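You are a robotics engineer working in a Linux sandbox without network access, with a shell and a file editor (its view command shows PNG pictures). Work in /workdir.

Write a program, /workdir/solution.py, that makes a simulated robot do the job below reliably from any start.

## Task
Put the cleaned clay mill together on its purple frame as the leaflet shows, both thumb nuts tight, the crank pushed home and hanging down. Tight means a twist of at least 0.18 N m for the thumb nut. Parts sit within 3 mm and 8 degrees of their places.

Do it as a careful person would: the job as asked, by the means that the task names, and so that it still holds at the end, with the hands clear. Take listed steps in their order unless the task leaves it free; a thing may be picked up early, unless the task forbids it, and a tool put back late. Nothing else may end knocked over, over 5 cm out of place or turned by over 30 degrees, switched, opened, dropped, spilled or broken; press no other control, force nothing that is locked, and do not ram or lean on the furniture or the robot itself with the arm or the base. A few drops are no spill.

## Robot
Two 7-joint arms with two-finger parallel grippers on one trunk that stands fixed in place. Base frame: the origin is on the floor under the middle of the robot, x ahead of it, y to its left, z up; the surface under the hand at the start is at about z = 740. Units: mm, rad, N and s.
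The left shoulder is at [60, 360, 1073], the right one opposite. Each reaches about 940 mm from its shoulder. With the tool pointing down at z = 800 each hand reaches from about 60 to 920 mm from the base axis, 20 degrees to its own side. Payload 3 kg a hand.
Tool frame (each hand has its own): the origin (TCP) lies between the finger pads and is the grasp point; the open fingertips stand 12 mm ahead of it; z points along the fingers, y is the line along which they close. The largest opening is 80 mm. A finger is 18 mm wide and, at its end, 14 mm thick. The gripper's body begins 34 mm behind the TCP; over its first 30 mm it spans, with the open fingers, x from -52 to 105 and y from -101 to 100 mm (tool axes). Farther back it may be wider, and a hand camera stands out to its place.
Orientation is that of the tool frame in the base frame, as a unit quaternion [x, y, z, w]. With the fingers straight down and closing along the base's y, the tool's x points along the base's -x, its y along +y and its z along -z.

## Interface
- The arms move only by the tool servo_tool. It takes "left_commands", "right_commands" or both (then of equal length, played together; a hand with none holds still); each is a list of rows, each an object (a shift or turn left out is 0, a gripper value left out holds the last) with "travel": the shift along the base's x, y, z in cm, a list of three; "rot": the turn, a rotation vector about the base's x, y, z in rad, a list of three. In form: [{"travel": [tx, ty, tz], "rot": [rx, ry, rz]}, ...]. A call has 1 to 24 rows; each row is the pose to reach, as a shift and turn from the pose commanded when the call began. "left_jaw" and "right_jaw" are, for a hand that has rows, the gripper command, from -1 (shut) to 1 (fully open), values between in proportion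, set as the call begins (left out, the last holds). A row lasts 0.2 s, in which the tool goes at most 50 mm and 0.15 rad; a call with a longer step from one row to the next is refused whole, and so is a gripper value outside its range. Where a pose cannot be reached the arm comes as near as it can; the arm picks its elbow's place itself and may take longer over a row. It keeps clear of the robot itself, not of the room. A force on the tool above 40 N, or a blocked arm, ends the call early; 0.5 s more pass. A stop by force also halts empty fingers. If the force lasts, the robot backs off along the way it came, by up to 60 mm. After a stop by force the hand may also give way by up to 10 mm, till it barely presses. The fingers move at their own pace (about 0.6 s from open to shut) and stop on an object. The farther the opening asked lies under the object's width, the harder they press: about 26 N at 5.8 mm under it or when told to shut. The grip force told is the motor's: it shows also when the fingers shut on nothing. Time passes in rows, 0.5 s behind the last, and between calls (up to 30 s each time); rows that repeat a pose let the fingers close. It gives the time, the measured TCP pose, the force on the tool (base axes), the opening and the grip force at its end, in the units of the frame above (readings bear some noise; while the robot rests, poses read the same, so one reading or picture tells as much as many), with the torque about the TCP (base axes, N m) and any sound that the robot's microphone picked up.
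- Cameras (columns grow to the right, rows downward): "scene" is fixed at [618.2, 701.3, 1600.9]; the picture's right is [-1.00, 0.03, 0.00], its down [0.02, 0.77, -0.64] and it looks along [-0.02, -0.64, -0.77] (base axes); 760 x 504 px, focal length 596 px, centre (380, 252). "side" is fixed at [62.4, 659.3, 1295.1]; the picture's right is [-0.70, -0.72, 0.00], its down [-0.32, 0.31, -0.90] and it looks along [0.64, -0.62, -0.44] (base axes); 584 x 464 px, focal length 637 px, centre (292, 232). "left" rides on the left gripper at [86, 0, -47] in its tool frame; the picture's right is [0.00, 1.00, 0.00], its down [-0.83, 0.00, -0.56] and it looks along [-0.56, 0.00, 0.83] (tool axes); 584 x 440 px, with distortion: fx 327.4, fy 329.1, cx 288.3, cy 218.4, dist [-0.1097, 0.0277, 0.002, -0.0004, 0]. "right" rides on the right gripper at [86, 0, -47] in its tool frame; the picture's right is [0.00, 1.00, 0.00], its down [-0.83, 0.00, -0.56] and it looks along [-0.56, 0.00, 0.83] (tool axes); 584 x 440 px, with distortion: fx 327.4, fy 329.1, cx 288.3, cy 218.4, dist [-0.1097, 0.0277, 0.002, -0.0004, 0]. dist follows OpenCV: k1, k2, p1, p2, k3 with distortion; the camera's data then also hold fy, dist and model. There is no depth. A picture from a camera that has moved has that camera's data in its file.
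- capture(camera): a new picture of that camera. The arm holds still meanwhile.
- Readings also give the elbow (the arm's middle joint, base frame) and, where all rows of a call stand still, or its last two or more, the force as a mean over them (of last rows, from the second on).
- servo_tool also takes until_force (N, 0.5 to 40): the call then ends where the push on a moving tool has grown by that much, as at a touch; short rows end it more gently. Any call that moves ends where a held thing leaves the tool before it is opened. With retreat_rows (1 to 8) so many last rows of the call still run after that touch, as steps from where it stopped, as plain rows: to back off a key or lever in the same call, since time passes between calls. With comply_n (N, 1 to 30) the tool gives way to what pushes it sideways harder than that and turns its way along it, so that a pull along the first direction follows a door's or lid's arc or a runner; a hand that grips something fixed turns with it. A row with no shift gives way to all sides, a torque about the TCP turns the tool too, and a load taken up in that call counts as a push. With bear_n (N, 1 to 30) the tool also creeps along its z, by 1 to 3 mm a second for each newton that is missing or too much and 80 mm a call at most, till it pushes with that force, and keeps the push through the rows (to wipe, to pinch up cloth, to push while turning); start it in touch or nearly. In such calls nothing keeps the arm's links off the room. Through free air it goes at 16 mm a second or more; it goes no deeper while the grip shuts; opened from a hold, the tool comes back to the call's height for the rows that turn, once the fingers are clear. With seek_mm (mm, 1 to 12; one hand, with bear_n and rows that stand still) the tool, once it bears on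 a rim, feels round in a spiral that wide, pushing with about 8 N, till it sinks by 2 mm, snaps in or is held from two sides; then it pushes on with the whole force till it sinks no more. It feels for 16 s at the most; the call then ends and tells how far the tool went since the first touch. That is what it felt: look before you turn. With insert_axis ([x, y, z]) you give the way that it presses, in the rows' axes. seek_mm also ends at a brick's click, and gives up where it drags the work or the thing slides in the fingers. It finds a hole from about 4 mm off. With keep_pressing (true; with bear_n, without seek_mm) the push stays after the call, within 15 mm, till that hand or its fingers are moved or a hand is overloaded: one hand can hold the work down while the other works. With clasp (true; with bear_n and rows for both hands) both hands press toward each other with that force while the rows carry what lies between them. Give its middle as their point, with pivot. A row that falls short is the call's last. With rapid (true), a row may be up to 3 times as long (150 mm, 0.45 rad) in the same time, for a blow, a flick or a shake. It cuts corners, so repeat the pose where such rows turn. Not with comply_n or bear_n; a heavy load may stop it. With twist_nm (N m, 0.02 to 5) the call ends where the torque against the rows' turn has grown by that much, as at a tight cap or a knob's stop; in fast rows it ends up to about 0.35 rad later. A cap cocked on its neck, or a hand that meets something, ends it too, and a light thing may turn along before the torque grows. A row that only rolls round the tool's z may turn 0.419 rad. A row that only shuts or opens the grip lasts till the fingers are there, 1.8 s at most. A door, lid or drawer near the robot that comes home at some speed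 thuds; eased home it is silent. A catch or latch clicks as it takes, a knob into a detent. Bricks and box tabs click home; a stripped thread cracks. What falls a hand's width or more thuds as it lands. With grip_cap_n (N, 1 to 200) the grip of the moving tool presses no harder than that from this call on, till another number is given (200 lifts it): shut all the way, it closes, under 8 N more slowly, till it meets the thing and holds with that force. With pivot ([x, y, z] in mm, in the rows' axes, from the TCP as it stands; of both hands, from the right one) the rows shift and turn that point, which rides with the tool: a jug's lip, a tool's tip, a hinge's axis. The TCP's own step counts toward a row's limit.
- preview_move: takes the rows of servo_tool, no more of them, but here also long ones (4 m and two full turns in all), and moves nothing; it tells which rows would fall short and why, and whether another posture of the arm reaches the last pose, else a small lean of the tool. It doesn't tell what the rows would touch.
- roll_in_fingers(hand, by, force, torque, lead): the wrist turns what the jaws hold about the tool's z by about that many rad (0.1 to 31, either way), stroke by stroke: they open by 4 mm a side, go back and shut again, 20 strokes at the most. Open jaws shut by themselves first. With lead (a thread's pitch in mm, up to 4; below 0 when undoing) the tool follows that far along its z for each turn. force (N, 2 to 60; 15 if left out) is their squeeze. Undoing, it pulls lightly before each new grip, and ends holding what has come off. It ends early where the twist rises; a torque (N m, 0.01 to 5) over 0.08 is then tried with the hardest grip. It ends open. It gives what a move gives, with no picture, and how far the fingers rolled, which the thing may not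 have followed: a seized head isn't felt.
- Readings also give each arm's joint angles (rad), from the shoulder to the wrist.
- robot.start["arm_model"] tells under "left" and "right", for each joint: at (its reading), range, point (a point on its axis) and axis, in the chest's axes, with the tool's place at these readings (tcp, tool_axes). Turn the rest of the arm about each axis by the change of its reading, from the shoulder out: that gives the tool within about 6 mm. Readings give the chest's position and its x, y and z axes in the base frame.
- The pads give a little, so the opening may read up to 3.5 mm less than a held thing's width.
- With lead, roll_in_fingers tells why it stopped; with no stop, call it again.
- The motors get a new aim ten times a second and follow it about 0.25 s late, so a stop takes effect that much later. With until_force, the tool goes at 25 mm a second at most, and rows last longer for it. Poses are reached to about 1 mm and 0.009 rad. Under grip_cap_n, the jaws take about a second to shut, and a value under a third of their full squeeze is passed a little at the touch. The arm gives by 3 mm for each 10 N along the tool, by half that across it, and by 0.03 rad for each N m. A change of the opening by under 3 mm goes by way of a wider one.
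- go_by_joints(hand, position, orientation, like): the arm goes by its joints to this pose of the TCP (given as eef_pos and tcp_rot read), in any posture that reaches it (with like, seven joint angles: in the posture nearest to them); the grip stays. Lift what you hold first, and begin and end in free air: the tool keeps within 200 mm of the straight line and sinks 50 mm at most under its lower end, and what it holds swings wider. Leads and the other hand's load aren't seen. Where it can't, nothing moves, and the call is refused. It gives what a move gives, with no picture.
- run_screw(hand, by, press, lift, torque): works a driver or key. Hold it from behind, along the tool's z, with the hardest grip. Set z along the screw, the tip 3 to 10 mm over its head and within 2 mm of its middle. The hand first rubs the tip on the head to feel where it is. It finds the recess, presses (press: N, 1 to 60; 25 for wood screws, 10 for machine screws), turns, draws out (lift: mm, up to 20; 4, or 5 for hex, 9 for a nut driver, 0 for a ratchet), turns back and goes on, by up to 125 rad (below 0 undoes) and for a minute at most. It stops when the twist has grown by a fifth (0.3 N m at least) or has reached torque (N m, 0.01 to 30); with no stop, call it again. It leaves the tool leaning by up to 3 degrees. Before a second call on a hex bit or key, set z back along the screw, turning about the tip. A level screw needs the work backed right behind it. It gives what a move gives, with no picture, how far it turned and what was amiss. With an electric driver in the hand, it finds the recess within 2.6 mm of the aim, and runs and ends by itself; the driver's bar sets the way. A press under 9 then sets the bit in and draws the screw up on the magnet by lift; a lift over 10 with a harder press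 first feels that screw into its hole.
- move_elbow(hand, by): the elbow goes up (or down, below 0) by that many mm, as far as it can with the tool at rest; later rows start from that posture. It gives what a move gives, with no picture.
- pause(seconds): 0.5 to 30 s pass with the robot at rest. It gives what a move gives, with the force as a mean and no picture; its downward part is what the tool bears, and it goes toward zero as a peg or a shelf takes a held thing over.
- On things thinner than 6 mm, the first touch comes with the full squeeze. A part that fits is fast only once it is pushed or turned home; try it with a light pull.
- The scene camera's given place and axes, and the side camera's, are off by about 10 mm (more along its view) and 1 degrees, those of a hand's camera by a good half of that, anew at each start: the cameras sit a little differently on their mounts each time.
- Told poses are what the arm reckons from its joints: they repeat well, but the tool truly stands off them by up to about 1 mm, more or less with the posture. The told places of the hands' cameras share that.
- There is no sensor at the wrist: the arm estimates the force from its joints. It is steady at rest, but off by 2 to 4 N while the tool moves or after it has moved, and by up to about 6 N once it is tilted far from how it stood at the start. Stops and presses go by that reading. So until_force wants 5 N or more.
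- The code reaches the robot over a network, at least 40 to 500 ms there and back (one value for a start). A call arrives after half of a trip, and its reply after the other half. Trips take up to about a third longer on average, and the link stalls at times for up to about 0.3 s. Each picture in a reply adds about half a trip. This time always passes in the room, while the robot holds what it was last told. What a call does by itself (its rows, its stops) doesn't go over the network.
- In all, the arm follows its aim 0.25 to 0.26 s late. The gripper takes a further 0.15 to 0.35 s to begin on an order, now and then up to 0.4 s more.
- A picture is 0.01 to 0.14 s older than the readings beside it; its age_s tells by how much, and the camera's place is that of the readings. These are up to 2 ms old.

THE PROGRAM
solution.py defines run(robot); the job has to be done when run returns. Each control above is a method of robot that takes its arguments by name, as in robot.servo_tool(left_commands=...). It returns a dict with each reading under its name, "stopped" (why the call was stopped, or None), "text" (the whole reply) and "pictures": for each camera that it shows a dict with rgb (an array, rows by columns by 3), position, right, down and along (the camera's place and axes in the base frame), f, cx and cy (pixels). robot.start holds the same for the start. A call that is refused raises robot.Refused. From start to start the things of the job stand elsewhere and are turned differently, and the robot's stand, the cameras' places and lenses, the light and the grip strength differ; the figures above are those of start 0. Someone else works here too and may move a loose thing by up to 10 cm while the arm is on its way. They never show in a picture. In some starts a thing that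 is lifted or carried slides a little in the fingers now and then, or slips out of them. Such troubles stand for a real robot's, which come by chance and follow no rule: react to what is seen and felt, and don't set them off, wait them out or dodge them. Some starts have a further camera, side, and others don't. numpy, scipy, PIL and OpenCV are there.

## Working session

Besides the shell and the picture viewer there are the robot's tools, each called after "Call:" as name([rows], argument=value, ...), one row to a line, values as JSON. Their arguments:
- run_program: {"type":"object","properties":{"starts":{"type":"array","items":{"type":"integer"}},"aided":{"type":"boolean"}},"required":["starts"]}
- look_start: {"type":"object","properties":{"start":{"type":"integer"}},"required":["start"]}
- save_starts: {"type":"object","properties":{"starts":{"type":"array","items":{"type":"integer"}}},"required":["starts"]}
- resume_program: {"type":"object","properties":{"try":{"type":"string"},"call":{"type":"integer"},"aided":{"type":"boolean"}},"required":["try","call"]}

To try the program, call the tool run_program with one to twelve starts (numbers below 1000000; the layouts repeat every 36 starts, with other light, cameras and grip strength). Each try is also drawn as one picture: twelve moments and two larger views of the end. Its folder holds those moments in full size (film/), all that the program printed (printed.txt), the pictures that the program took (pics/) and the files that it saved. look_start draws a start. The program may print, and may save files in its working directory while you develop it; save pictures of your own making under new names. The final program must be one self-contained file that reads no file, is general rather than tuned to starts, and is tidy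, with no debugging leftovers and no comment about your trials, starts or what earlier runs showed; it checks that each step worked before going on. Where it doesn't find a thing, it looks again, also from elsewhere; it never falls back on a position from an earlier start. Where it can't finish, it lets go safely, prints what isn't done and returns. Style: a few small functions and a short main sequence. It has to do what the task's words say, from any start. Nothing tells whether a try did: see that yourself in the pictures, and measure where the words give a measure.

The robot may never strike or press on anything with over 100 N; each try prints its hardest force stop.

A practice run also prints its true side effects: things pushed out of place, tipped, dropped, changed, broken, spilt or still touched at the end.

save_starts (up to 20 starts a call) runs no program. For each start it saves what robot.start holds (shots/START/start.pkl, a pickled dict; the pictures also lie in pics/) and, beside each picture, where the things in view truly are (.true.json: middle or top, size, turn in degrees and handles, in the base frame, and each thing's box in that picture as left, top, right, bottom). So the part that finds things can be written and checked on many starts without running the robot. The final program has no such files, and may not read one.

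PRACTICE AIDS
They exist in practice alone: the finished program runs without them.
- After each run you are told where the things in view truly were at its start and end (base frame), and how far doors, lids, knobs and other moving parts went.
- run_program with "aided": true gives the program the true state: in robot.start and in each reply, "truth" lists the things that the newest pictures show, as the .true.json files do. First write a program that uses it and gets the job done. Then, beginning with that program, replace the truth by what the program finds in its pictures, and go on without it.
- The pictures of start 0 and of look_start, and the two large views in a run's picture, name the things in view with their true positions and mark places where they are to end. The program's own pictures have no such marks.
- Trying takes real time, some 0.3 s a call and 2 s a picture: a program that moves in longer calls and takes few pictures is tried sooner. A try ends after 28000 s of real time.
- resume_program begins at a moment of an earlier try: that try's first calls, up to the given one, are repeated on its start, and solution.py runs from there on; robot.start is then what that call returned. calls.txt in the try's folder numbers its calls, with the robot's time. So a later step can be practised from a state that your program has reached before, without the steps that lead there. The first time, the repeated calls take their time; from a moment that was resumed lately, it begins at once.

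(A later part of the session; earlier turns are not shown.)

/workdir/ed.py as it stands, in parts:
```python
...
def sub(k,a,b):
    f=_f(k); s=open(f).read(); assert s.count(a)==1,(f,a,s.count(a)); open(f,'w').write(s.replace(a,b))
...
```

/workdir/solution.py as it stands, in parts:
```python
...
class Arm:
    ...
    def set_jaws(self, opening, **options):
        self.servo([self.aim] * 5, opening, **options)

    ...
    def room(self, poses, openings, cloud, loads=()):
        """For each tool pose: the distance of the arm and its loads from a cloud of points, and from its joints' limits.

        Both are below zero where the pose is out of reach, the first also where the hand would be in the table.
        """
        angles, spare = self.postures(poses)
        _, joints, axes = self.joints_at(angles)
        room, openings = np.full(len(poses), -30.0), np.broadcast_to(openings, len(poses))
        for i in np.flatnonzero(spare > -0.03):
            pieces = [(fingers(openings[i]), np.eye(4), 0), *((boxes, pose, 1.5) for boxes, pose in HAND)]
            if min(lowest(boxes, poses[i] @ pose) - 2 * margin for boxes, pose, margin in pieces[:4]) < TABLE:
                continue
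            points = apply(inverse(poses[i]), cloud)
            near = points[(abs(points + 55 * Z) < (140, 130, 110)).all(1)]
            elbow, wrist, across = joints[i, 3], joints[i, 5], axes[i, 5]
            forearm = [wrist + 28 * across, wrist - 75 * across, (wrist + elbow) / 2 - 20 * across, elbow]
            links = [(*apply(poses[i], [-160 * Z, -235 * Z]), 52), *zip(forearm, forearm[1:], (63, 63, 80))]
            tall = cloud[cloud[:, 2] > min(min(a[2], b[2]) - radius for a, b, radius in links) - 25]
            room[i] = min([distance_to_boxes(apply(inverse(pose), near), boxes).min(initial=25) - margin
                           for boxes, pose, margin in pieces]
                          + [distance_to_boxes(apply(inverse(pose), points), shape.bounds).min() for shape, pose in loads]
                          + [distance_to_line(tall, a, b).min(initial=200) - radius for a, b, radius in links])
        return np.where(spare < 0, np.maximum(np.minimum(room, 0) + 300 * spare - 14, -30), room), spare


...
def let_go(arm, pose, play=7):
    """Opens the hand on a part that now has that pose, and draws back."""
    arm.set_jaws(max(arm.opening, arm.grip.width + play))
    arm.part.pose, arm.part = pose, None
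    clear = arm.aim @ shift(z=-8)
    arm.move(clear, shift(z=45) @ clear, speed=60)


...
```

```bash
cd /workdir && cat src/e_workplace.py; cat tmp/pens.py
```

```text
# ---------------------------------------------------------------- what is where

# A lie is a way of resting; it is searched for by a colour cue at some heights, and has to score the least.
Lie = namedtuple("Lie", "pose cue heights yaws least")
Kind = namedtuple("Kind", "name shape colour count symmetries lies")
FLIPS = [np.eye(4), turn(X, 180), turn(Y, 180), turn(Z, 180)]
HALF_TURN, FULL_TURN = range(-90, 90, 3), range(0, 360, 6)
KINDS = (
    Kind("tray", TRAY, "yellow", 1, FLIPS, [Lie(shift(z=9), "yellow", (9,), HALF_TURN, 0.5)]),
    Kind("cover", COVER, "purple", 2, FLIPS,
         [Lie(shift(z=5), "purple", (6,), HALF_TURN, 0.5), Lie(shift(z=11) @ turn(X, 90), "purple", (16,), HALF_TURN, 0.5)]),
    Kind("roller", ROLLER, "grey", 2, [turn(Y, angle) @ end for angle in range(0, 360, 2) for end in FLIPS[::3]],
         [Lie(shift(z=height), "grey", (height + 4,), HALF_TURN, 0.55) for height in (22.3, 12.4)]),
    Kind("crank", CRANK, "grey", 1, FLIPS[:1],
         [Lie(shift(z=8.8) @ turn(Y, angle), "grey", (10,), FULL_TURN, 0.55) for angle in (90, -90)]),
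    Kind("scraper", SCRAPER, "grey", 2, FLIPS,
         [*(Lie(shift(z=height), "bright line", (height + 22.5,), range(-90, 90, 2), 0.45) for height in (30.5, 22.5)),
          *(Lie(shift(z=height) @ turn(Y, -90), "grey", (height + 2,), HALF_TURN, 0.55) for height in (2, 22))]),
    Kind("nut", NUT, "black", 2, [turn(Z, angle) for angle in range(0, 360, 2)],
         [*(Lie(shift(z=8) @ flip, "black", (10,), [0], 0.5) for flip in FLIPS[:2]),
          Lie(shift(z=13.3) @ turn(Y, -90), "black", (14,), range(0, 360, 20), 0.5)]))
# A seat's pose is in the frame's axes; the hand brings the part to within release mm of it.
Seat = namedtuple("Seat", "name pose release")
SEATS = [Seat("tray", shift(z=15), 0),
         Seat("roller", shift(13.5, 0, AXLE), 0.5), Seat("roller", shift(-13.5, 0, AXLE), 7),
         *(Seat("scraper", shift(x, 0, 82.6), 13) for x in (41.85, -41.85)),
         *(Seat("cover", shift(0, y, 110.6), 0) for y in (STUD_Y, -STUD_Y)),
         *(Seat("nut", shift(0, y, 123.6), 5.5) for y in (STUD_Y, -STUD_Y)),
         Seat("crank", shift(-13.5, -98.8, AXLE), 0)]
PARKED = {side: hand_pose((400, -470 * side, 1050), 40 * side) for side in (-1, 1)}
CLEARANCE = 15.0
FINE = [(reach, None) for reach in (8, 5, 3, 2)]
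COARSE = [(14, None), *FINE]
WIDE = [(22, None), *COARSE]
SNUG = (1, 1, 1, 0.7, 0.7, 0.7)


class Part:
    """pose is None while the part is in a hand or lost; seen is where it last was."""

    def __init__(self, kind, pose=None):
        self.kind, self.pose, self.seated = kind, pose, False
        self.seen = np.array([650, 0, TABLE])

    def lose(self, near, why="is lost"):
        self.pose, self.seen = None, near[:3, 3]
        return Trouble(f"the {self.kind.name} {why}")


class Workplace:
    """The two arms and all that is known of the things round them.

    background holds the first views and the things known in them: whatever else they show is hardly a part.
    """

    def __init__(self, robot):
        readings = dict(robot.start)
        self.arms = [Arm(robot, name, readings) for name in ("left", "right")]
        self.first_views = [View(arm, readings["pictures"][arm.name]) for arm in self.arms]
        self.parts = [Part(kind) for kind in KINDS for _ in range(kind.count)]
        self.frame = shift(z=TABLE)
        self.fixed, self.background = [], ([], [])
        self.clutter = np.zeros((0, 3))

    def other(self, arm):
        return self.arms[arm is self.arms[0]]

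    @property
    def holder(self):
        return next((arm for arm in self.arms if arm.part), None)

    def loose(self, *names):
        return [part for part in self.parts if part.kind.name in names and not part.seated]

    def open_seats(self, name):
        return [seat for seat in SEATS if seat.name == name][-len(self.loose(name)):]

    def things(self, but=None):
        """(shape, pose) of everything known other than the frame, what is in a hand, and one part."""
        return self.fixed + [(part.kind.shape, part.pose) for part in self.parts
                             if part is not but and part.pose is not None]

    def screens(self, but=None):
        return [(FRAME, self.frame)] + [(shape, pose) for shape, pose in self.things(but) if shape is not REST]

    def cloud(self, but=None):
        return np.vstack([self.clutter] + [apply(pose, shape.skin)
                                           for shape, pose in [(FRAME_BULK, self.frame), *self.things(but)]])

    def waypoints(self, arm, goal):
        """Poses that a way may lead through, each with the end (0 or 1) that it lies straight above or in front of."""
        ends, front = (arm.aim, goal), -150 * self.frame[:3, 0]
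        steps = [rise * Z for rise in (0, 20, 45, 80, 130, 190)] + [front] * bool(arm.part)
        points = [(shift(*step) @ end, index) for step in steps for index, end in enumerate(ends)]
        abreast = apply(inverse(self.frame), goal[:3, 3])[1]
        for x, y, level in itertools.product((-150, 0, 135), (-195, abreast, 195), ends) if arm.part else ():
            points.append((shift(*apply(self.frame, (x, y, level[2, 3] - TABLE)) - goal[:3, 3]) @ goal, None))
        return zip(*points)

    def route(self, arm, goal, opening, cloud):
        """The corners of the cheapest way that clears everything. A load is best kept low and over the open table."""
        poses, owners = self.waypoints(arm, goal)
        rooms, spots = arm.room(poses, opening, cloud, arm.loads)[0], np.array(poses)[:, :3, 3]
        ahead, things = np.linalg.norm(spots - spots[1], axis=1), cKDTree(cloud[:, :2])

        def effort(a, b):
            leg = along(spots[a], spots[b], 20)
            exposure = np.mean(((leg[:, 2] - TABLE) / 45) ** 2 + 12 * (things.query(leg[:, :2])[0] < 45))
            return (np.linalg.norm(spots[b] - spots[a]) + 10) * (1 + exposure * bool(arm.part)) + ahead[b] - ahead[a]

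        def squeeze(a, b):
            needed = min(CLEARANCE, rooms[owners[a]] - 1.5) if owners[a] == owners[b] is not None else CLEARANCE
            leg = [poses[a], *arm.line(poses[a], poses[b], 90)]
            return 1e4 * np.maximum(needed - arm.room(leg, opening, cloud, arm.loads)[0], 0).sum()

        heap, done = [(0, True, (0,))], {*np.flatnonzero(rooms[2:] < 0) + 2}
        while 1 not in done:
            cost, checked, way = heapq.heappop(heap)
            if way[-1] not in done and not checked:
                heapq.heappush(heap, (cost + squeeze(*way[-2:]), True, way))
            elif way[-1] not in done:
                done.add(way[-1])
                for onward in {*range(len(poses))} - done:
                    heapq.heappush(heap, (cost + effort(way[-1], onward), False, (*way, onward)))
        return [poses[index] for index in way[1:]], rooms[1] < CLEARANCE

    def travel(self, arm, goal, opening=None):
        """Takes a hand to a pose, the last stretch slowly if it is tight. The other arm, if empty, makes way first."""
        other, cloud = self.other(arm), self.cloud()
        if other.part:
            cloud = np.vstack([cloud, other.skin(other.tool), apply(other.tool @ other.held, other.part.kind.shape.skin)])
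        elif goal is not PARKED[arm.inward]:
            self.park(other)
        if not arm.part:
            arm.straighten()
        corners, tight = self.route(arm, goal, max(arm.opening, opening or 0), cloud)
        stopped = arm.move(*corners[:len(corners) - tight], speed=130 if arm.part else 200, opening=opening)
        stopped = stopped or tight and arm.move(goal, speed=70, opening=opening)
        if stopped:
            raise Trouble(f"the {arm.name} arm was stopped on its way: {stopped}")

    def park(self, arm):
        if arm.distance(PARKED[arm.inward]) > 20:
            self.travel(arm, PARKED[arm.inward])

    def supported(self, shape, pose):
        """Whether a thing could lie like that: on the table or on a known thing, and neither in one nor in the clutter."""
        skin = apply(pose, shape.skin)
        gaps = [distance_to_boxes(apply(inverse(where), skin), other.bounds).min() for other, where in self.screens()]
        low = skin[:, 2].min() - TABLE
        return (min(low, *gaps[:2]) > -6 and min(low - 20, *gaps) < 6
                and np.mean(cKDTree(self.clutter).query(skin)[0] < 12) < 0.4)

    def mimicked(self, kind, pose):
        """How much something else, there from the beginning, looks like a part at that pose."""
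        views, known = self.background
        if any(shape is kind.shape and np.linalg.norm((where - pose)[:3, 3]) < 30 for shape, where in known):
            return 0.0
        return ramp(filled(views, kind.shape, pose, kind.colour, known), 0.4, 0.6)

    def find(self, part, views, anyhow=False):
        """Looks for a part in some views: in its lies and, if need be, on the mill and anyhow round where it last was."""
        kind, screens, guesses = part.kind, self.screens(part), []
        for lie in kind.lies if anyhow else kind.lies[:1]:
            guesses += [(0.08 if lie is kind.lies[0] else 0.05, pose, (5, 5, 0.05, 0.01, 0.01, 4), FINE[1:])
                        for pose, score in search(views, kind.shape, *lie[:4], screens, 3) if score > lie.least]
        if anyhow:
            guesses += [(0, pose, (5, 5, 5, 8, 8, 8), FINE)
                        for pose in rummage(views, kind.shape, kind.colour, part.seen, screens)]
            guesses += [(0, self.frame @ pose, (8, 8, 8, 5, 20, 8), WIDE) for pose in across_mill(kind.shape)]
            guesses += [(0, self.frame @ seat.pose, SNUG, FINE[1:]) for seat in self.open_seats(kind.name)]
        best = 0.3
        for bonus, *guess in guesses:
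            pose, support = refine(views, kind.shape, *guess, screens)
            rating = (support + bonus) * filled(views, kind.shape, pose, kind.colour, screens)
            if rating > best:
                rating -= 0.3 * self.mimicked(kind, pose)
            if rating > best and self.supported(kind.shape, pose):
                part.pose = max((pose @ same for same in kind.symmetries), key=lambda one: one[2, :3] ** 3 @ (1.1, 1, 1.2))
                best = rating
        return best

    def confirm(self, part, view, spread=(3, 3, 0.05, 0.01, 0.01, 2)):
        """Corrects a loose part's pose by a close view, if that shows it, and makes sure that it is still there."""
        shape, colour, screens = part.kind.shape, part.kind.colour, self.screens(part)
        if view.sees(apply(part.pose, shape.skin), screens).mean() > 0.15:
            part.pose, support = refine([view], shape, part.pose, spread, COARSE, screens)
            if support < 0.25 or support + filled([view], shape, part.pose, colour, screens, 1) < 0.8:
                raise part.lose(part.pose, "is no longer where it was")

    def look_at_mill(self, arm):
        """A view, corrected so that the frame is exactly where it shows."""
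        view = arm.look()
        screens = self.things() + [(shape, one.tool @ pose) for one in self.arms for shape, pose in one.loads]
        fits = [refine([view], FRAME, arm.frame, (0.7, 0.7, 0.3, 0.03, 0.03, 0.3), stages, screens,
                       about=arm.frame @ shift(z=CHEEK_TOP)) for stages in (FINE[1:], WIDE)]
        view.correction = self.frame @ inverse(max(fits, key=lambda one: one[1])[0])
        return view


def told_bias(views):
    """How far a camera's told place is from agreeing with the tool's: a little in base axes, the rest in its own."""
    slopes = np.vstack([np.c_[np.eye(3), view.told[:3, :3]] for view in views] + [np.diag([0.4, 0.4, 0.7, 0.2, 0.2, 0.04])])
    return np.linalg.lstsq(slopes, np.concatenate([view.offset for view in views] + [np.zeros(6)]), rcond=None)[0]


def calibrate(arm, views, frame):
    """Finds how the hand camera sits on its mount and where this arm has the frame."""
    told = {view: view.tool @ CAMERA_IN_TOOL for view in views}
    stages = [(CHEEKS, reach, "purple") for reach in (30, 15, 6)]
    stages += [(FRAME, reach, None) for reach in (5, 4, 3, 2, 2, 1.5)]
    x, support = fit(views, lambda x, view: inverse(told[view] @ twist(x[:6])) @ frame @ twist(x[6:]),
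                     [6, 6, 10, 0.015, 0.015, 0.015, 20, 20, 0.2, 0.0005, 0.0005, 0.1], stages)
    if support < 0.45:
        raise Trouble("the frame does not show clearly")
    arm.mount, arm.frame = twist(x[:6]), frame @ twist(x[6:])


def look_from(arm, poses):
    views = []
    for pose in poses:
        if arm.move(pose):
            raise Trouble(f"the {arm.name} arm was stopped while looking round")
        views.append(arm.look())
    return views


def overview(arm):
    """Two poses, high above everything, from which an arm sees its half of the table."""
    return [looking((x, -y * arm.inward, TABLE + 350), 0, 0, dip) for x, y, dip in ((400, 220, 80), (560, 240, 68))]


def survey(place):
    """Finds the frame, calibrates the hand cameras on it, and finds the leaflet, the parts and the clutter."""
    views = list(place.first_views)
    for arm in place.arms:
        views += look_from(arm, [*overview(arm), PARKED[arm.inward]])
    (frame, _), = search(views, CHEEKS, np.eye(4), "purple", (15, 55, 95), range(-90, 90, 5))
    wide = list(views)
    for arm in place.arms:
        close = look_from(arm, [looking(apply(frame, 85 * Z), distance, yaw * arm.inward, dip)
                                for yaw, dip, distance in ((10, 55, 225), (90, 50, 245), (160, 80, 230))])
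        arm.bias = told_bias([view for view in wide + close if view.arm is arm])
        calibrate(arm, close, frame)
        views += close + look_from(arm, [looking((760, -330 * arm.inward, TABLE + 330), 0, 90 * arm.inward, 88),
                                         PARKED[arm.inward]])
    place.frame = place.arms[1].frame
    (leaflet, _), = search(wide, LEAFLET, LEAFLET_LEAN, "not wood", (0,), range(-20, 21, 4), place.screens())
    leaflet, _ = refine(wide, LEAFLET, leaflet, (30, 30, 1, 0.01, 0.1, 6), [(20, "not wood"), *FINE], place.screens())
    place.fixed = [(LEAFLET_BULK, leaflet)]
    for part in place.parts:
        place.find(part, views)
    if all(part.pose is not None for part in place.parts):
        place.background = wide, place.screens()
    drying = [part.pose for part in place.loose("roller", "scraper") if part.pose is not None]
    if drying:
        along_rest = drying[-1][:3, 1]
        yaw = np.degrees(np.arctan2(-along_rest[0], along_rest[1]))
        place.fixed.append((REST, shift(*np.mean(drying, axis=0)[:2, 3], TABLE) @ turn(Z, yaw)))
    place.clutter = clutter(views, [(FRAME_BULK, place.frame), *place.things()])


def look_round(place, point):
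    """Views of a place on the table from several sides, taken high above it by the nearer arm."""
    arm, views = place.arms[int(point[1] < 0)], []
    for yaw in (-45, 15, 80, 145):
        stands = [looking((*point[:2], TABLE + 30), 300 / np.sin(np.radians(dip)), yaw * arm.inward, dip)
                  for dip in (58, 48, 70, 82)]
        room, spare = arm.room(stands, 80, place.cloud())
        for i in np.flatnonzero((room > 20) & (spare > 0.15))[:1]:
            place.travel(arm, stands[i], 80)
            views.append(arm.look())
    return views


def locate(place, part):
    """Looks for a lost part: round where it was last seen, then all over the table."""
    views = look_round(place, part.seen)
    if len(views) > 1:
        place.find(part, views, anyhow=True)
    if part.pose is not None:
        return
    for arm, index in itertools.product(place.arms, (0, 1)):
        place.travel(arm, overview(arm)[index], 80)
        views.append(arm.look())
    place.find(part, views, anyhow=True)
    if part.pose is None:
        raise part.lose(place.frame, "is nowhere to be seen")
from off import *
R=[r for p in ('01[89]_*','02*') for r in runs(p) if os.path.exists(f'runs/{r}/c_0.pkl')]
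by={}
for r in R: by[int(r.split('start')[1])%36]=r
by[37]='020_start125'
for lay,run in sorted(by.items()):
    if lay%2!=int(os.environ['H']): continue
    place=ck(run); views=[]
    for n in numbers(run)[:16]:
        d=pickle.load(open(f'/workdir/runs/{run}/v{n:03d}.pkl','rb')); views.append(View(place.arms[d['arm']=='right'],d['picture']))
    c0=place.clutter; c1=clutter(views,[(FRAME_BULK, place.frame), *place.things()]); out=[]; f=place.frame[:2,3]
    for p in place.parts:
        if p.pose is None or p.pose[1,3]>f[1]-100: continue
        m=METHODS[p.kind.name]; res=[]
        for c in (c0,c1):
            place.clutter=c; cloud=place.cloud()
            res.append([min(cost_to_pick(a,o,p.pose,cloud).min() for a in place.arms[1:]) for o in (m.fitting,m.fetching)])
        res=np.minimum(res,99)
        if np.ptp(res,axis=0).max()>1 or res.min(1).max()>10: out.append(f'{p.kind.name} {res.round(0).astype(int).tolist()}')
    hi=c1[c1[:,2]==904]; inner=hi[(hi[:,1]>f[1]-360)&(hi[:,1]<450)&(hi[:,0]<1000)]
    print(lay,run,[round(np.linalg.norm(hi[:,:2]-f-p,axis=1).min()) for p in ((90,-405),(90,-475))],len(inner),(inner.mean(0)[:2]-f).round() if len(inner) else '',' '.join(out),flush=True)
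```

```bash
cd /workdir && cat src/f_grips.py src/b_things.py; cat ed.py; cat src/z_try.py
```

```text
# ---------------------------------------------------------------- choosing grips

HOVER = 55.0
IMPOSSIBLE = 50.0


class Grip:
    """A tool pose on a part, with the pads at a point or slid ahead of it.

    Fingers that come down askew turn the part as they shut: pose is the grip before that, hold after.
    A leaning hand dips no deeper than an upright one, unless it has to hold a round part by its middle.
    """

    def __init__(self, point, width, yaw, numbers, limits, axes=np.eye(4), centred=False, plumb=False, extra=0):
        self.remake = lambda change: Grip(point, width, yaw, np.clip(numbers + change, *limits), limits,
                                          axes, centred, plumb, extra)
        pitch, roll, slide, skew = numbers
        sin, cos = (wave(np.radians(np.abs([pitch, roll, skew]))) for wave in (np.sin, np.cos))
        self.width, self.opening = width, (width + 11 + 10 * sin[2]) / cos[2]
        lift = 0 if centred else 9 * sin[0] + (self.opening / 2 + 14.5) * sin[1] - 8.4 * (1 - cos[0] * cos[1])
        self.pose, self.hold = (axes @ shift(*point) @ turn(Z, heading) @ hand_pose((slide, 0, lift), 0, pitch, lean)
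                                @ shift(z=-PAD) for heading, lean in ((yaw + skew, roll), (yaw, roll * centred)))
        self.back = Z if plumb else -self.pose[:3, 2]
        self.cost = np.abs(numbers) @ (1 / 40, 1 / 30, 1 / 60, 1 / 9) + extra

    def off(self, distance):
        """The tool's pose so far back on its way in."""
        return shift(*distance * self.back) @ self.pose


def grips(point, width, yaws, pitches=(0,), rolls=(0,), slides=(0,), skews=(0,), **manner):
    table = np.array(list(itertools.product(pitches, rolls, slides, skews)))
    return [Grip(point, width, yaw, row, (table.min(0), table.max(0)), **manner) for yaw in yaws for row in table]


# fitting: grips to put a part in with. fetching: grips that only move it. laid: how to set it down for a fitting grip.
# turns: its ways of sitting, with their costs. It goes in against the way out, starting entry mm off its seat.
# tipped: how to set it down, if it was found on its side, so that it settles the right way up.
Method = namedtuple("Method", "fitting fetching laid turns out entry tipped", defaults=[[]])
ALONG, ACROSS, ANY_WAY = (90, -90), (0, 180), range(0, 360, 30)
LEANS = (0, 7, -7, 15, -15, -25, -35, -48)
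EITHER_END = [(turn(Z, yaw), 0) for yaw in ACROSS]
X_UP, X_DOWN, Y_UP, Z_DOWN = turn(Y, 90), turn(Y, -90), turn(X, -90), turn(Y, 180)
CRANK_SIDES = ((-1, X_DOWN), (1, X_UP))
METHODS = {
    "tray": Method(
        [grip for plumb in (False, True) for grip in grips((0, 0, 8), 58, ALONG, (-26,), (0,), (-16,), plumb=plumb)],
        grips((0, 0, 3), 58, ALONG, LEANS, slides=(0, -55, 55))
        + grips((0, 0, 8), 58, ALONG, (-22, -28), (0,), (-8, -22), plumb=True)
        + [grip for end in (-71, 71) for grip in grips((0, end, 2), 2.5, ACROSS, LEANS, (0, -15, 15), (0, -13, 13))],
        [shift(z=9)], EITHER_END, Z, 40),
    "roller": Method(
        grips((0, 0, 0), 25, ALONG, rolls=(0, -5, 5, -10, 10, -15, 15), slides=(-4,), centred=True),
        grips((0, 0, 0), 25, ALONG, (0, -15), (0, -15, 15, -35, 35), (0, -15, 15, -30, 30), centred=True),
        [shift(z=12.4) @ turn(Y, roll) for roll in (0, -15, 15, -35, 35)],
        [(turn(Y, roll) @ end, abs(roll) / 80) for roll in range(-65, 66, 5) for end, _ in EITHER_END], Z, 24),
    "scraper": Method(
        grips((0, 0, 14), 4, ALONG, (0, -15, -30), slides=(0, -15, 15)),
        grips((0, 0, 7.4), 45, ALONG, (0, -15, -30), slides=(-72, -45, -20, 20, 45, 72), axes=X_UP)
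        + grips((0, 0, 17), 4, ALONG, (0, -20, 20), slides=(-60, -45, 45, 60)),
        [shift(z=22.5)], EITHER_END, Z, 48),
    "cover": Method(
        grips((0, 0, 5.2), 22, ACROSS, LEANS[:7], slides=(0, -20, 20)),
        grips((0, 0, 5.2), 22, ACROSS, LEANS, (0, -4, 4), (0, -25, 25, -46, 46))
        + [grip for x in (-30, 0, 30)
           for grip in grips((x, 0, 5.2), 22, ACROSS, (0, -18, 18, -32, -46), skews=(-40, -28, -15, 15, 28, 40))]
        + grips((0, 0, 6), 10, ACROSS, LEANS, slides=(0, -40, 40), axes=Y_UP),
        [shift(z=5)], EITHER_END, Z, 22, [shift(z=16.5) @ turn(X, 90 + lean) for lean in (-32, 32)]),
    "nut": Method(
        grips((0, 0, 3), 27, ANY_WAY),
        grips((0, 0, 2.5), 27, range(0, 360, 15), LEANS, (0, -8, 8))
        + [grip for leans, extra in ((LEANS[-1:], 0), (LEANS[:-1], 12))
           for grip in grips((0, 0, 2.5), 27, ANY_WAY, leans, axes=Z_DOWN, extra=extra)
           + grips((-2.5, 0, 0), 27, ACROSS, leans, axes=X_UP, centred=True, extra=extra)],
        [shift(z=8)], [(turn(Z, yaw), 0) for yaw in ANY_WAY], Z, 13, [shift(z=10.5) @ turn(Y, -17)]),
    "crank": Method(
        [grip for side, axes in CRANK_SIDES for grip in grips((60 * side, -41, 1.5), 17, (90,), (20,), axes=axes)],
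        [grip for side, axes in CRANK_SIDES for grip in grips((60 * side, -34, 1.5), 17, ALONG, LEANS, axes=axes)
         + grips((30 * side, -9.5, 3), 6.5, ACROSS, LEANS, axes=axes)],
        [shift(z=8.8) @ inverse(axes) for _, axes in CRANK_SIDES], [(axes, 0) for _, axes in CRANK_SIDES], -Y, 27)}


def strain(arm, moves, openings, cloud):
    """How tight a fit each move, given as a few tool poses, is for the arm."""
    moves, openings = np.asarray(moves), np.broadcast_to(openings, len(moves))
    total = 1e4 * (moves[:, 0, 2, 2] > 0.3)
    for tools in moves.swapaxes(0, 1):
        left = np.flatnonzero(total < IMPOSSIBLE + 20)
        if len(left):
            room, spare = arm.room(tools[left], openings[left], cloud)
            tight = 3 * np.exp(-room / 4) + 3 * np.exp(-spare / 0.2) + IMPOSSIBLE * ((room < 0.2) | (spare < 0.01))
            total[left] = np.maximum(total[left], tight)
    for pose in arm.balked:
        total += 30 * np.exp(-abs((moves[:, 0] - pose) * (60, 60, 60, 1)).max((1, 2)) / 12)
    return total + arm.unrest * RANDOM.random(len(total))


def cost_to_pick(arm, options, pose, cloud):
    moves = [[pose @ grip.off(back) for back in (0, 20, HOVER)] + [shift(z=30) @ pose @ grip.pose] for grip in options]
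    return strain(arm, moves, [grip.opening for grip in options], cloud) + [grip.cost for grip in options]


def best_grip(arm, options, pose, cloud):
    """The easiest of some grips and its cost; where all are hard, small changes of the best ones are tried too."""
    options, costs = list(options), cost_to_pick(arm, options, pose, cloud)
    for scale in (3, 3, 2, 2, 1, 1, 0.5):
        if 2.5 < costs.min() < 2000:
            options += [options[i].remake(scale * RANDOM.normal(0, (2, 1, 4, 3))) for i in np.repeat(costs.argsort()[:10], 6)]
            costs = np.r_[costs, cost_to_pick(arm, options[len(costs):], pose, cloud)]
    return options[costs.argmin()], costs.min()


def best_turn(arm, hold, opening, seat, cloud):
    """The easiest of the ways in which a part, held like that, may sit in its seat, and its cost."""
    method = METHODS[seat.name]
    moves = [[arm.frame @ shift(*off * method.out) @ seat.pose @ turned @ hold for off in (seat.release, method.entry)]
             for turned, _ in method.turns]
    costs = strain(arm, moves, opening, cloud) + [cost for _, cost in method.turns]
    return seat.pose @ method.turns[costs.argmin()][0], costs.min()


def plan_fitting(place, parts, seat):
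    """The part, arm and grip that fill a seat most easily, or None if no part can go straight in."""
    method, plans = METHODS[seat.name], []
    for part, arm in itertools.product(parts, place.arms):
        costs, cloud = cost_to_pick(arm, method.fitting, part.pose, place.cloud()), place.cloud(part)
        carry = np.linalg.norm((place.frame @ seat.pose - part.pose)[:3, 3]) / 400
        order = [(costs[i] + carry, method.fitting[i]) for i in costs.argsort() if costs[i] < IMPOSSIBLE]
        totals = ((cost + best_turn(arm, grip.hold, grip.width + 4, seat, cloud)[1], part, arm, grip)
                  for cost, grip in order)
        plans += itertools.islice((plan for plan in totals if plan[0] < IMPOSSIBLE), 4)
    return min(plans, key=lambda plan: plan[0])[1:] if plans else None


def upright_grips(part):
    """Grips from above on a part that does not lie flat on the table, across whatever of it comes between the fingers."""
    level, options = shift(*-part.pose[:3, 3]) @ part.pose, []
    if abs(level[2, :3]).max() > 0.98 and part.pose[2, 3] < TABLE + 35:
        return []
    for yaw, height in itertools.product(range(0, 360, 15), (1, 6, 10)):
        x, y, z = apply(turn(Z, -yaw) @ level, part.kind.shape.skin).T
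        across = y[(abs(x) < 9) & (z > height - 8)]
        if len(across) and np.ptp(across) < 50 and z.max() > height:
            options += grips(apply(turn(Z, yaw), (0, (across.min() + across.max()) / 2, height)), np.ptp(across), (yaw,),
                             (0, -20), axes=inverse(level), extra=3 + height / 2 + np.ptp(y) / 5)
    return options


def plan_fetching(place, parts):
    """The part, arm and grip with which one of the parts is most easily picked up at all, or None."""
    method, cloud = METHODS[parts[0].kind.name], place.cloud()
    *plan, cost = min(((part, arm, *best_grip(arm, method.fetching + method.fitting + upright_grips(part), part.pose, cloud))
                       for part, arm in itertools.product(parts, place.arms)), key=lambda plan: plan[3])
    return plan if cost < IMPOSSIBLE else None


def best_touch(arm, ridge, way, cloud):
    """How a fingertip on a part's ridge best draws it along a way: the tool pose, the opening, how far, and the cost."""
    limits = np.array([(0, -200, -55, -30, 0, 0.2), (1, 200, 45, 30, 80, 1)])

    def tool(spot, yaw, pitch, roll, opening):
        return (hand_pose(ridge[0] + spot * (ridge[1] - ridge[0]), yaw, pitch, roll)
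                @ shift(-9 * np.sign(pitch), (opening / 2 + 14) * np.sign(roll), -12))

    def costs_of(rows):
        tools = np.array([tool(*row[:5]) for row in rows])
        moves = [[touch, touch @ shift(z=-HOVER), *(shift(*way * share * step / 3) @ touch for step in (3, 2, 1))]
                 for touch, share in zip(tools, rows[:, 5])]
        stubbing = ramp(tools[:, :3, 2] @ unit(way), 0.1, 0.5)
        return strain(arm, moves, rows[:, 4], cloud) + 15 * stubbing + abs(rows) @ (0, 0, 0.02, 0.03, 0.03, -5) + 5

    rows = limits[0] + np.ptp(limits, axis=0) * RANDOM.beta((0.4, 1, 1, 1, 0.4, 0.3), (0.4, 1, 1, 1, 0.4, 1), (2000, 6))
    rows, costs = descend(rows, costs_of, (0.06, 5, 3, 3, 10, 0.1), ((80, 3, 8), (25, 2, 12), (8, 1, 16)), limits)
    return tool(*rows[0, :5]), rows[0, 4], rows[0, 5] * way, costs[0]


def ways_out(place, part):
    """The straight ways along which a part can slide, those first that end where it is easiest to pick up."""
    skin, cloud = apply(part.pose, part.kind.shape.skin), place.cloud(part)
    others, options = cKDTree(cloud), METHODS[part.kind.name].fetching[::4]
    least, ways = min(others.query(skin)[0].min() - 1, 6), []
    for step in circle(0, Z, 10, 24)[0]:
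        count = next((n for n in range(13) if others.query(skin + (n + 1) * step)[0].min() < least), 13)
        ways += [count * step] * (count > 2)
    return sorted(ways, key=lambda way: min(cost_to_pick(arm, options, shift(*0.85 * way) @ part.pose, cloud).min()
                                            for arm in place.arms))


def plan_dragging(place, part):
    """The arm, its tool pose and opening, and the way with which a fingertip draws a part out of a tight spot, or None."""
    skin, cloud = apply(part.pose, part.kind.shape.skin), place.cloud(part) + 3 * Z
    top = skin[skin[:, 2] > skin[:, 2].max() - 1]
    lengthwise = np.linalg.svd(top - top.mean(0))[2][0]
    lengthwise *= max(np.ptp(top @ lengthwise) / 2 - 12, 0)
    ridge = top.mean(0) - lengthwise, top.mean(0) + lengthwise
    ways = ways_out(place, part)
    for way in 2 * ways[:1] + ways[:4]:
        *plan, cost = min(((arm, *best_touch(arm, ridge, way, cloud)) for arm in place.arms), key=lambda one: one[-1])
        if cost < IMPOSSIBLE:
            return plan
    return None


# ---------------------------------------------------------------- the mill
# Its axes: x across the rollers, y along them and away from the crank, z up from the table.

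TABLE = 740.0
CHEEK_TOP = 105.6
AXLE = 90.4
STUD_Y, STUD_TOP = 87.7, 124.5


def cheek_boxes(side):
    """One cheek with its two roller pockets and two scraper slots, all a little wider at the top."""
    pieces = [((0, 6.7), 76.75, CHEEK_TOP - 3), ((20.3, 39.6), 76.75, CHEEK_TOP - 3), ((44.1, 51.85), 76.75, CHEEK_TOP - 3),
              ((6.7, 20.3), 76.75, 84), ((39.6, 44.1), 76.75, 60), ((5.6, 21.4), 90.6, CHEEK_TOP),
              ((38.5, 45.2), 84.65, CHEEK_TOP)]
    half = [box(x, (y, 98.8), (6, top)) for x, y, top in pieces]
    half += [box(x, (76.75, 98.8), (CHEEK_TOP - 3, CHEEK_TOP)) for x in ((0, 5.6), (21.4, 38.5), (45.2, 51.85))]
    return [np.sort(one * (mirror, side, 1), axis=0) for one in half for mirror in (-1, 1)]


def unchamfered(points, _):
    return (points[:, 2] > 7) & ~((abs(points[:, 2] - CHEEK_TOP + 3) < 2.9) & (abs(points[:, 0]) < 50))


BASE = box(54, 104, (0, 6))
FRAME = Shape(cheek_boxes(-1) + cheek_boxes(1) + [BASE], sharp=unchamfered)
CHEEKS = Shape([box(51.85, (76.75 * s, 98.8 * s), (6, CHEEK_TOP)) for s in (-1, 1)])
PLATE = Shape([BASE, box(11, 125, (0, 7))])
FRAME_BULK = Shape([*CHEEKS.boxes, *PLATE.boxes],
                   [((0, STUD_Y * s, CHEEK_TOP), (0, STUD_Y * s, STUD_TOP), 3) for s in (-1, 1)])
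LEAFLET = Shape([box((0, 300), 210, (-2, 0))], pitch=8)
LEAFLET_LEAN = shift(z=3.5) @ turn(Y, -60)
LEAFLET_BULK = Shape([box((0, 300), 210, (-40, 0)), box((60, 150), 210, (-160, 0))], pitch=40)

REST = Shape([box(106, 70, (0, 6)), box(106, (45, 66), (0, 18)), box(106, (-66, -45), (0, 18))], pitch=40)

TRAY = Shape([box(28.3, 71.9, (6.5, 8.6)), box(27.2, 70.8, (-8.6, 6.5))], colour="yellow",
             sharp=lambda points, _: (abs(points[:, 0]) < 24) | (abs(points[:, 1]) < 67))
TRAY.skin = TRAY.skin[distance_to_boxes(TRAY.skin, [box(26, 69, (-7, 9))]) > 0]
ROLLER = Shape(rods=[((0, -75, 0), (0, 75, 0), 12.35), ((0, -90, 0), (0, 90, 0), 6.3)], pitch=2)
SCRAPER = Shape([box(1.9, 83.8, 22.5)], pitch=6, least=8)
COVER = Shape([box(51.8, 10.85, 4.85)], pitch=2,
              rings=[((x, 0, 5 * s), s * Z, r) for s in (-1, 1) for x, r in ((-30, 2.8), (0, 3.7), (30, 2.8))])
NUT = Shape(rods=[((0, 0, -3), (0, 0, 7.8), 13.4), ((0, 0, -7.8), (0, 0, -2), 8)],
            rings=[((0, 0, 8 * s), s * Z, 3.2) for s in (-1, 1)], pitch=2)
CRANK = Shape([box(5.8, (-12.8, -6.2), (-64.5, 0))], pitch=2,
              rods=[((0, 0, 0), (0, 23, 0), 2.6), ((0, -15.7, 0), (0, 0, 0), 8.9), ((0, -52, -60), (0, -17, -60), 8.5)])
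LOOKALIKES = {colour: {FRAME: of_frame, **{shape: [shape] for shape in (LEAFLET_BULK, *whole)}}
              for colour, of_frame, whole in (("yellow", [], [TRAY]), ("purple", [CHEEKS], [COVER]),
                                              ("black", [], [NUT, CRANK]), ("grey", [PLATE], [ROLLER, SCRAPER, NUT, CRANK]))}
import re,glob,ast
def _f(k): return glob.glob(f'/workdir/src/{k}_*.py')[0] if len(k)==1 else k
def sub(k,a,b):
    f=_f(k); s=open(f).read(); assert s.count(a)==1,(f,a,s.count(a)); open(f,'w').write(s.replace(a,b))
def fn(k,name,new):
    """replace function or method by name"""
    f=_f(k); s=open(f).read(); ns=[n for n in ast.walk(ast.parse(s)) if isinstance(n,(ast.FunctionDef,ast.ClassDef)) and n.name==name]; assert len(ns)==1,(name,len(ns))
    n=ns[0]; L=s.split('\n'); first=min([n.lineno]+[d.lineno for d in n.decorator_list])
    end=n.end_lineno
    if not new:
        while end<len(L) and not L[end].strip(): end+=1
    L[first-1:end]=new.strip('\n').split('\n') if new else []; open(f,'w').write('\n'.join(L))


_OUT = []
_print = print
def print(*a, **k):
    if 'file' in k: return _print(*a, **k)
    log('PRINT', *a); _OUT.append(f'[{_N["call"]} ' + ' '.join(map(str, a)).replace('; trying again', '').replace('the ', '').replace('; commanded pose is now measured one', '')[:120] + ']')
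_fill = fill
def fill(place, seat):
    name = seat.name; _fill(place, seat); k = sum(p.seated for p in place.parts); _OUT.append(name[:3]); checkpoint(place, str(k))
_survey = survey
def survey(place):
    _N['place'] = place; _survey(place); checkpoint(place, '0')
_find = Workplace.find
def _find2(self, part, views, *a, **k):
    r = _find(self, part, views, *a, **k); log('FIND', part.kind.name, [getattr(v, 'n', 0) for v in views][-8:], 'rating %.2f' % r, None if part.pose is None else six(part.pose)); return r
Workplace.find = _find2
_locate = locate
def locate(place, part):
    checkpoint(place, f'lost{_N["call"]}'); return _locate(place, part)
_run = run
def finish():
    import resource; log('LIMIT', resource.getrlimit(resource.RLIMIT_AS), resource.getrlimit(resource.RLIMIT_CPU))
    _print(' '.join(_OUT), 'cpu %.0f rss %.0f' % (time.process_time(), resource.getrusage(0).ru_maxrss / 1024))
def run(robot):
    try: _run(Spy(robot))
    except Exception: log(traceback.format_exc()); _OUT.append('CRASH ' + traceback.format_exc()[-250:])
    finish()
_drag = drag
def drag(*a):
    _OUT.append(f'drag{_N["call"]}'); _drag(*a)
_hand_over = hand_over
def hand_over(*a):
    _OUT.append(f'pass{_N["call"]}'); _hand_over(*a)
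_put_aside = put_aside
def put_aside(*a):
    _OUT.append(f'aside{_N["call"]}'); _put_aside(*a)
```

```bash
cd /workdir && cp solution.py tmp/solution_031.py && python - <<'E'
from ed import *
sub('d','''joints[i, 5], axes[i, 5]
            forearm = [wrist + 28 * across, wrist - 75 * across, (wrist + elbow) / 2 - 20 * across, elbow]''','''joints[i, 5], self.inward * axes[i, 5]
            forearm = [wrist - 28 * across, wrist + 86 * across, (wrist + elbow) / 2 + 20 * across, elbow]''')
sub('g','arm.set_jaws(max(arm.opening, arm.grip.width + play))','arm.set_jaws(arm.opening + play + 1)')
E
cat off.py | head -80; grep -n "def refine" -A22 src/c_vision.py
```

```text
"""offline helpers: load(run,n) -> (place, arm, view, truth)"""
import pickle,glob,os,numpy as np,cv2
from solution import *
import solution as S_
np.set_printoptions(suppress=True,linewidth=220,precision=1)
_st=pickle.load(open('/workdir/shots/0/start.pkl','rb'))
def _unpack(g):
    if g is None: return None
    if isinstance(g, tuple): return METHODS[g[0]].fitting[g[1]]
    x = Grip.__new__(Grip); vars(x).update(g); return x
def mkplace(s,opening=80):
    place=Workplace.__new__(Workplace); readings={k:v for k,v in _st.items() if k!='pictures'}
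    readings['left_opening']=readings['right_opening']=opening
    place.parts=[Part(kind) for kind in KINDS for _ in range(kind.count)]
    for p,d in zip(place.parts,s['parts']): vars(p).update(d)
    place.arms=[Arm.__new__(Arm) for _ in range(2)]
    for a,d in zip(place.arms,s['arms']):
        vars(a).update(d,robot=None,readings=readings); a.part=None if a.part is None else place.parts[a.part]; a.grip=_unpack(d.get('grip'))
        if len(a.bias)==3: a.bias=np.r_[a.bias,0,0,0]
        a.unrest=getattr(a,'unrest',0); a.balked=getattr(a,'balked',[])
    place.frame,place.fixed,place.clutter=s['frame'],list(zip((LEAFLET_BULK,REST),s['fixed'])),s['clutter'] if s['clutter'] is not None else np.zeros((0,3))
    place.background=([],[])
    return place
def load(run,n):
    d=pickle.load(open(f'/workdir/runs/{run}/v{n:03d}.pkl','rb')); place=mkplace(d['state'],d['opening'])
    arm=place.arms[d['arm']=='right']; t=d.get('truth'); t=t['things'] if isinstance(t,dict) else t
    return place,arm,View(arm,d['picture']),t
def numbers(run): return sorted(int(os.path.basename(f)[1:-4]) for f in glob.glob(f'/workdir/runs/{run}/v*.pkl'))
def runs(pat): return sorted((os.path.basename(d) for d in glob.glob('/workdir/runs/'+pat)),key=lambda r:(r[:3],int(r.split('start')[1])))
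def true_of(t,name,near):
    c=[x for x in t or [] if name in x['name']]
    return min(c,key=lambda x:np.linalg.norm(x['centre']-near)) if c else None
def draw(view,shape,pose,col=(255,0,0),im=None):
    im=view.rgb.copy() if im is None else im
    c=inverse(view.pose)@pose; q=apply(c,shape.outline(inverse(c)[:3,3])[0])
    for u,v in view.pixels(q[q[:,2]>5]): cv2.circle(im,(int(round(u)),int(round(v))),1,col,-1)
    return im
from tools_montage import montage
def ck(run,name='0'): return mkplace(pickle.load(open(f'/workdir/runs/{run}/c_{name}.pkl','rb'))[1])
def full(run,n):
    place,arm,v,t=load(run,n); place.clutter=ck(run).clutter; return place,arm,v,t
def top(place,tools=(),scale=.6):
    im=np.full((int(850*scale),int(1250*scale),3),255,np.uint8)
    def put(P,col):
        for p in P[np.argsort(P[:,2])]:
            h=np.clip((p[2]-TABLE)/170,0,1); cv2.circle(im,(int((560-p[1])*scale),int((1120-p[0])*scale)),1,tuple(int(c*h+210*(1-h)*(c>0)+150*(1-h)*(c==0)) for c in col),-1)
    put(place.clutter,(255,0,0)); put(place.cloud()[len(place.clutter):],(0,0,255))
    for arm,T in tools: put(arm.skin(T),(0,160,0))
    return im
def ideal(i):
    """a place built from the truth of layout i"""
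    from truth import things
    place=ck('018_start7'); T=things(i); place.clutter=np.zeros((0,3))
    def at(t,more=0): return shift(*t['centre'][:2],TABLE)@turn(Z,t['yaw']+more)
    by=lambda n:[t for t in T if n in t['name']]
    b=by('bead board') or by('daisy'); c=np.array(b[0]['centre'][:2])+((50,440) if 'board' in b[0]['name'] else (80,417))
    place.frame=shift(*c,TABLE)
    for a in place.arms: a.frame=place.frame
    place.clutter=apply(shift(c[0]-50,c[1]-440,TABLE),Shape([box(55,70,(0,28)),box((110,170),(-70,70),(0,20)),box((133,147),(28,42),(0,160))]).skin)
    place.fixed=[]
    for t in by('leaflet')[:1] or [dict(centre=c+(222,140),yaw=-90)]: place.fixed.append((LEAFLET_BULK,at(t,90)@shift(-75)@LEAFLET_LEAN))
    for p in place.parts: p.pose=None
    for n,more in (('tray',90),('cover',90),('roller',0),('scraper',90),('nut',0)):
        for p,t in zip(place.loose(n),by(n)): p.pose=at(t,more)@p.kind.lies[0].pose
    d=[p.pose for p in place.loose('roller','scraper') if p.pose is not None]
    place.fixed.append((REST,shift(*np.mean(d,0)[:2,3],TABLE)@turn(Z,by('scraper')[0]['yaw']+90)))
    return place
def tools(run):
    J={}
    with open(f'/workdir/runs/{run}/joints.pkl','rb') as f:
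        while 1:
            try: j=pickle.load(f)
            except EOFError: return J
            T=shift(*j[2]); T[:3,:3]=Rotation.from_quat(j[3]).as_matrix(); J[j[0]]=T
def show(run,ns,cols=3,name='tmp/a.png',kinds=None,scale=1):
    ims=[]
    for n in ns:
        r=run
        if isinstance(n,tuple): r,n=n
        place,arm,v,t=load(r,n); im=v.rgb.copy()
177:def refine(views, shape, pose, spread, stages, screens=(), about=None):
178-    """Fits a shape's pose. spread is three lengths and three angles in degrees, in the axes of about."""
179-    about = shift(*pose[:3, 3]) if about is None else about
180-    eyes, rest = {view: inverse(view.pose) @ about for view in views}, inverse(about) @ pose
181-    x, support = fit(views, lambda x, view: eyes[view] @ twist(x) @ rest, [*spread[:3], *np.radians(spread[3:])],
182-                     [(shape, *stage) for stage in stages], screens)
183-    return about @ twist(x) @ rest, support
184-
185-
186-def filled(views, shape, pose, colour, screens, unseen=0.0):
187-    """How much of the shape has the colour, as far as the views can tell; unseen is the answer where they cannot."""
188-    points, shown = apply(pose, shape.skin), []
189-    for view in views:
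190-        pixels = view.project(points[view.sees(points, screens)])
191-        telling = sample(view.open_sight(screens, colour), pixels) > 0.99
192-        shown.extend(sample(cv2.dilate(view.shows(colour), np.ones((5, 5))), pixels[telling]))
193-    return np.mean(shown + [unseen] * (12 - len(shown)))
194-
195-
196-def shows_through(view, shape, pose, frame, screens):
197-    """How much still shows of the frame's edges that a shape at that pose would hide."""
198-    points, _, _, trust = match_edges(view, FRAME, inverse(view.pose) @ frame, 2, None, screens)
199-    behind = covered(apply(frame, points), view.pose[:3, 3], [(shape, pose)], -1.8)
```

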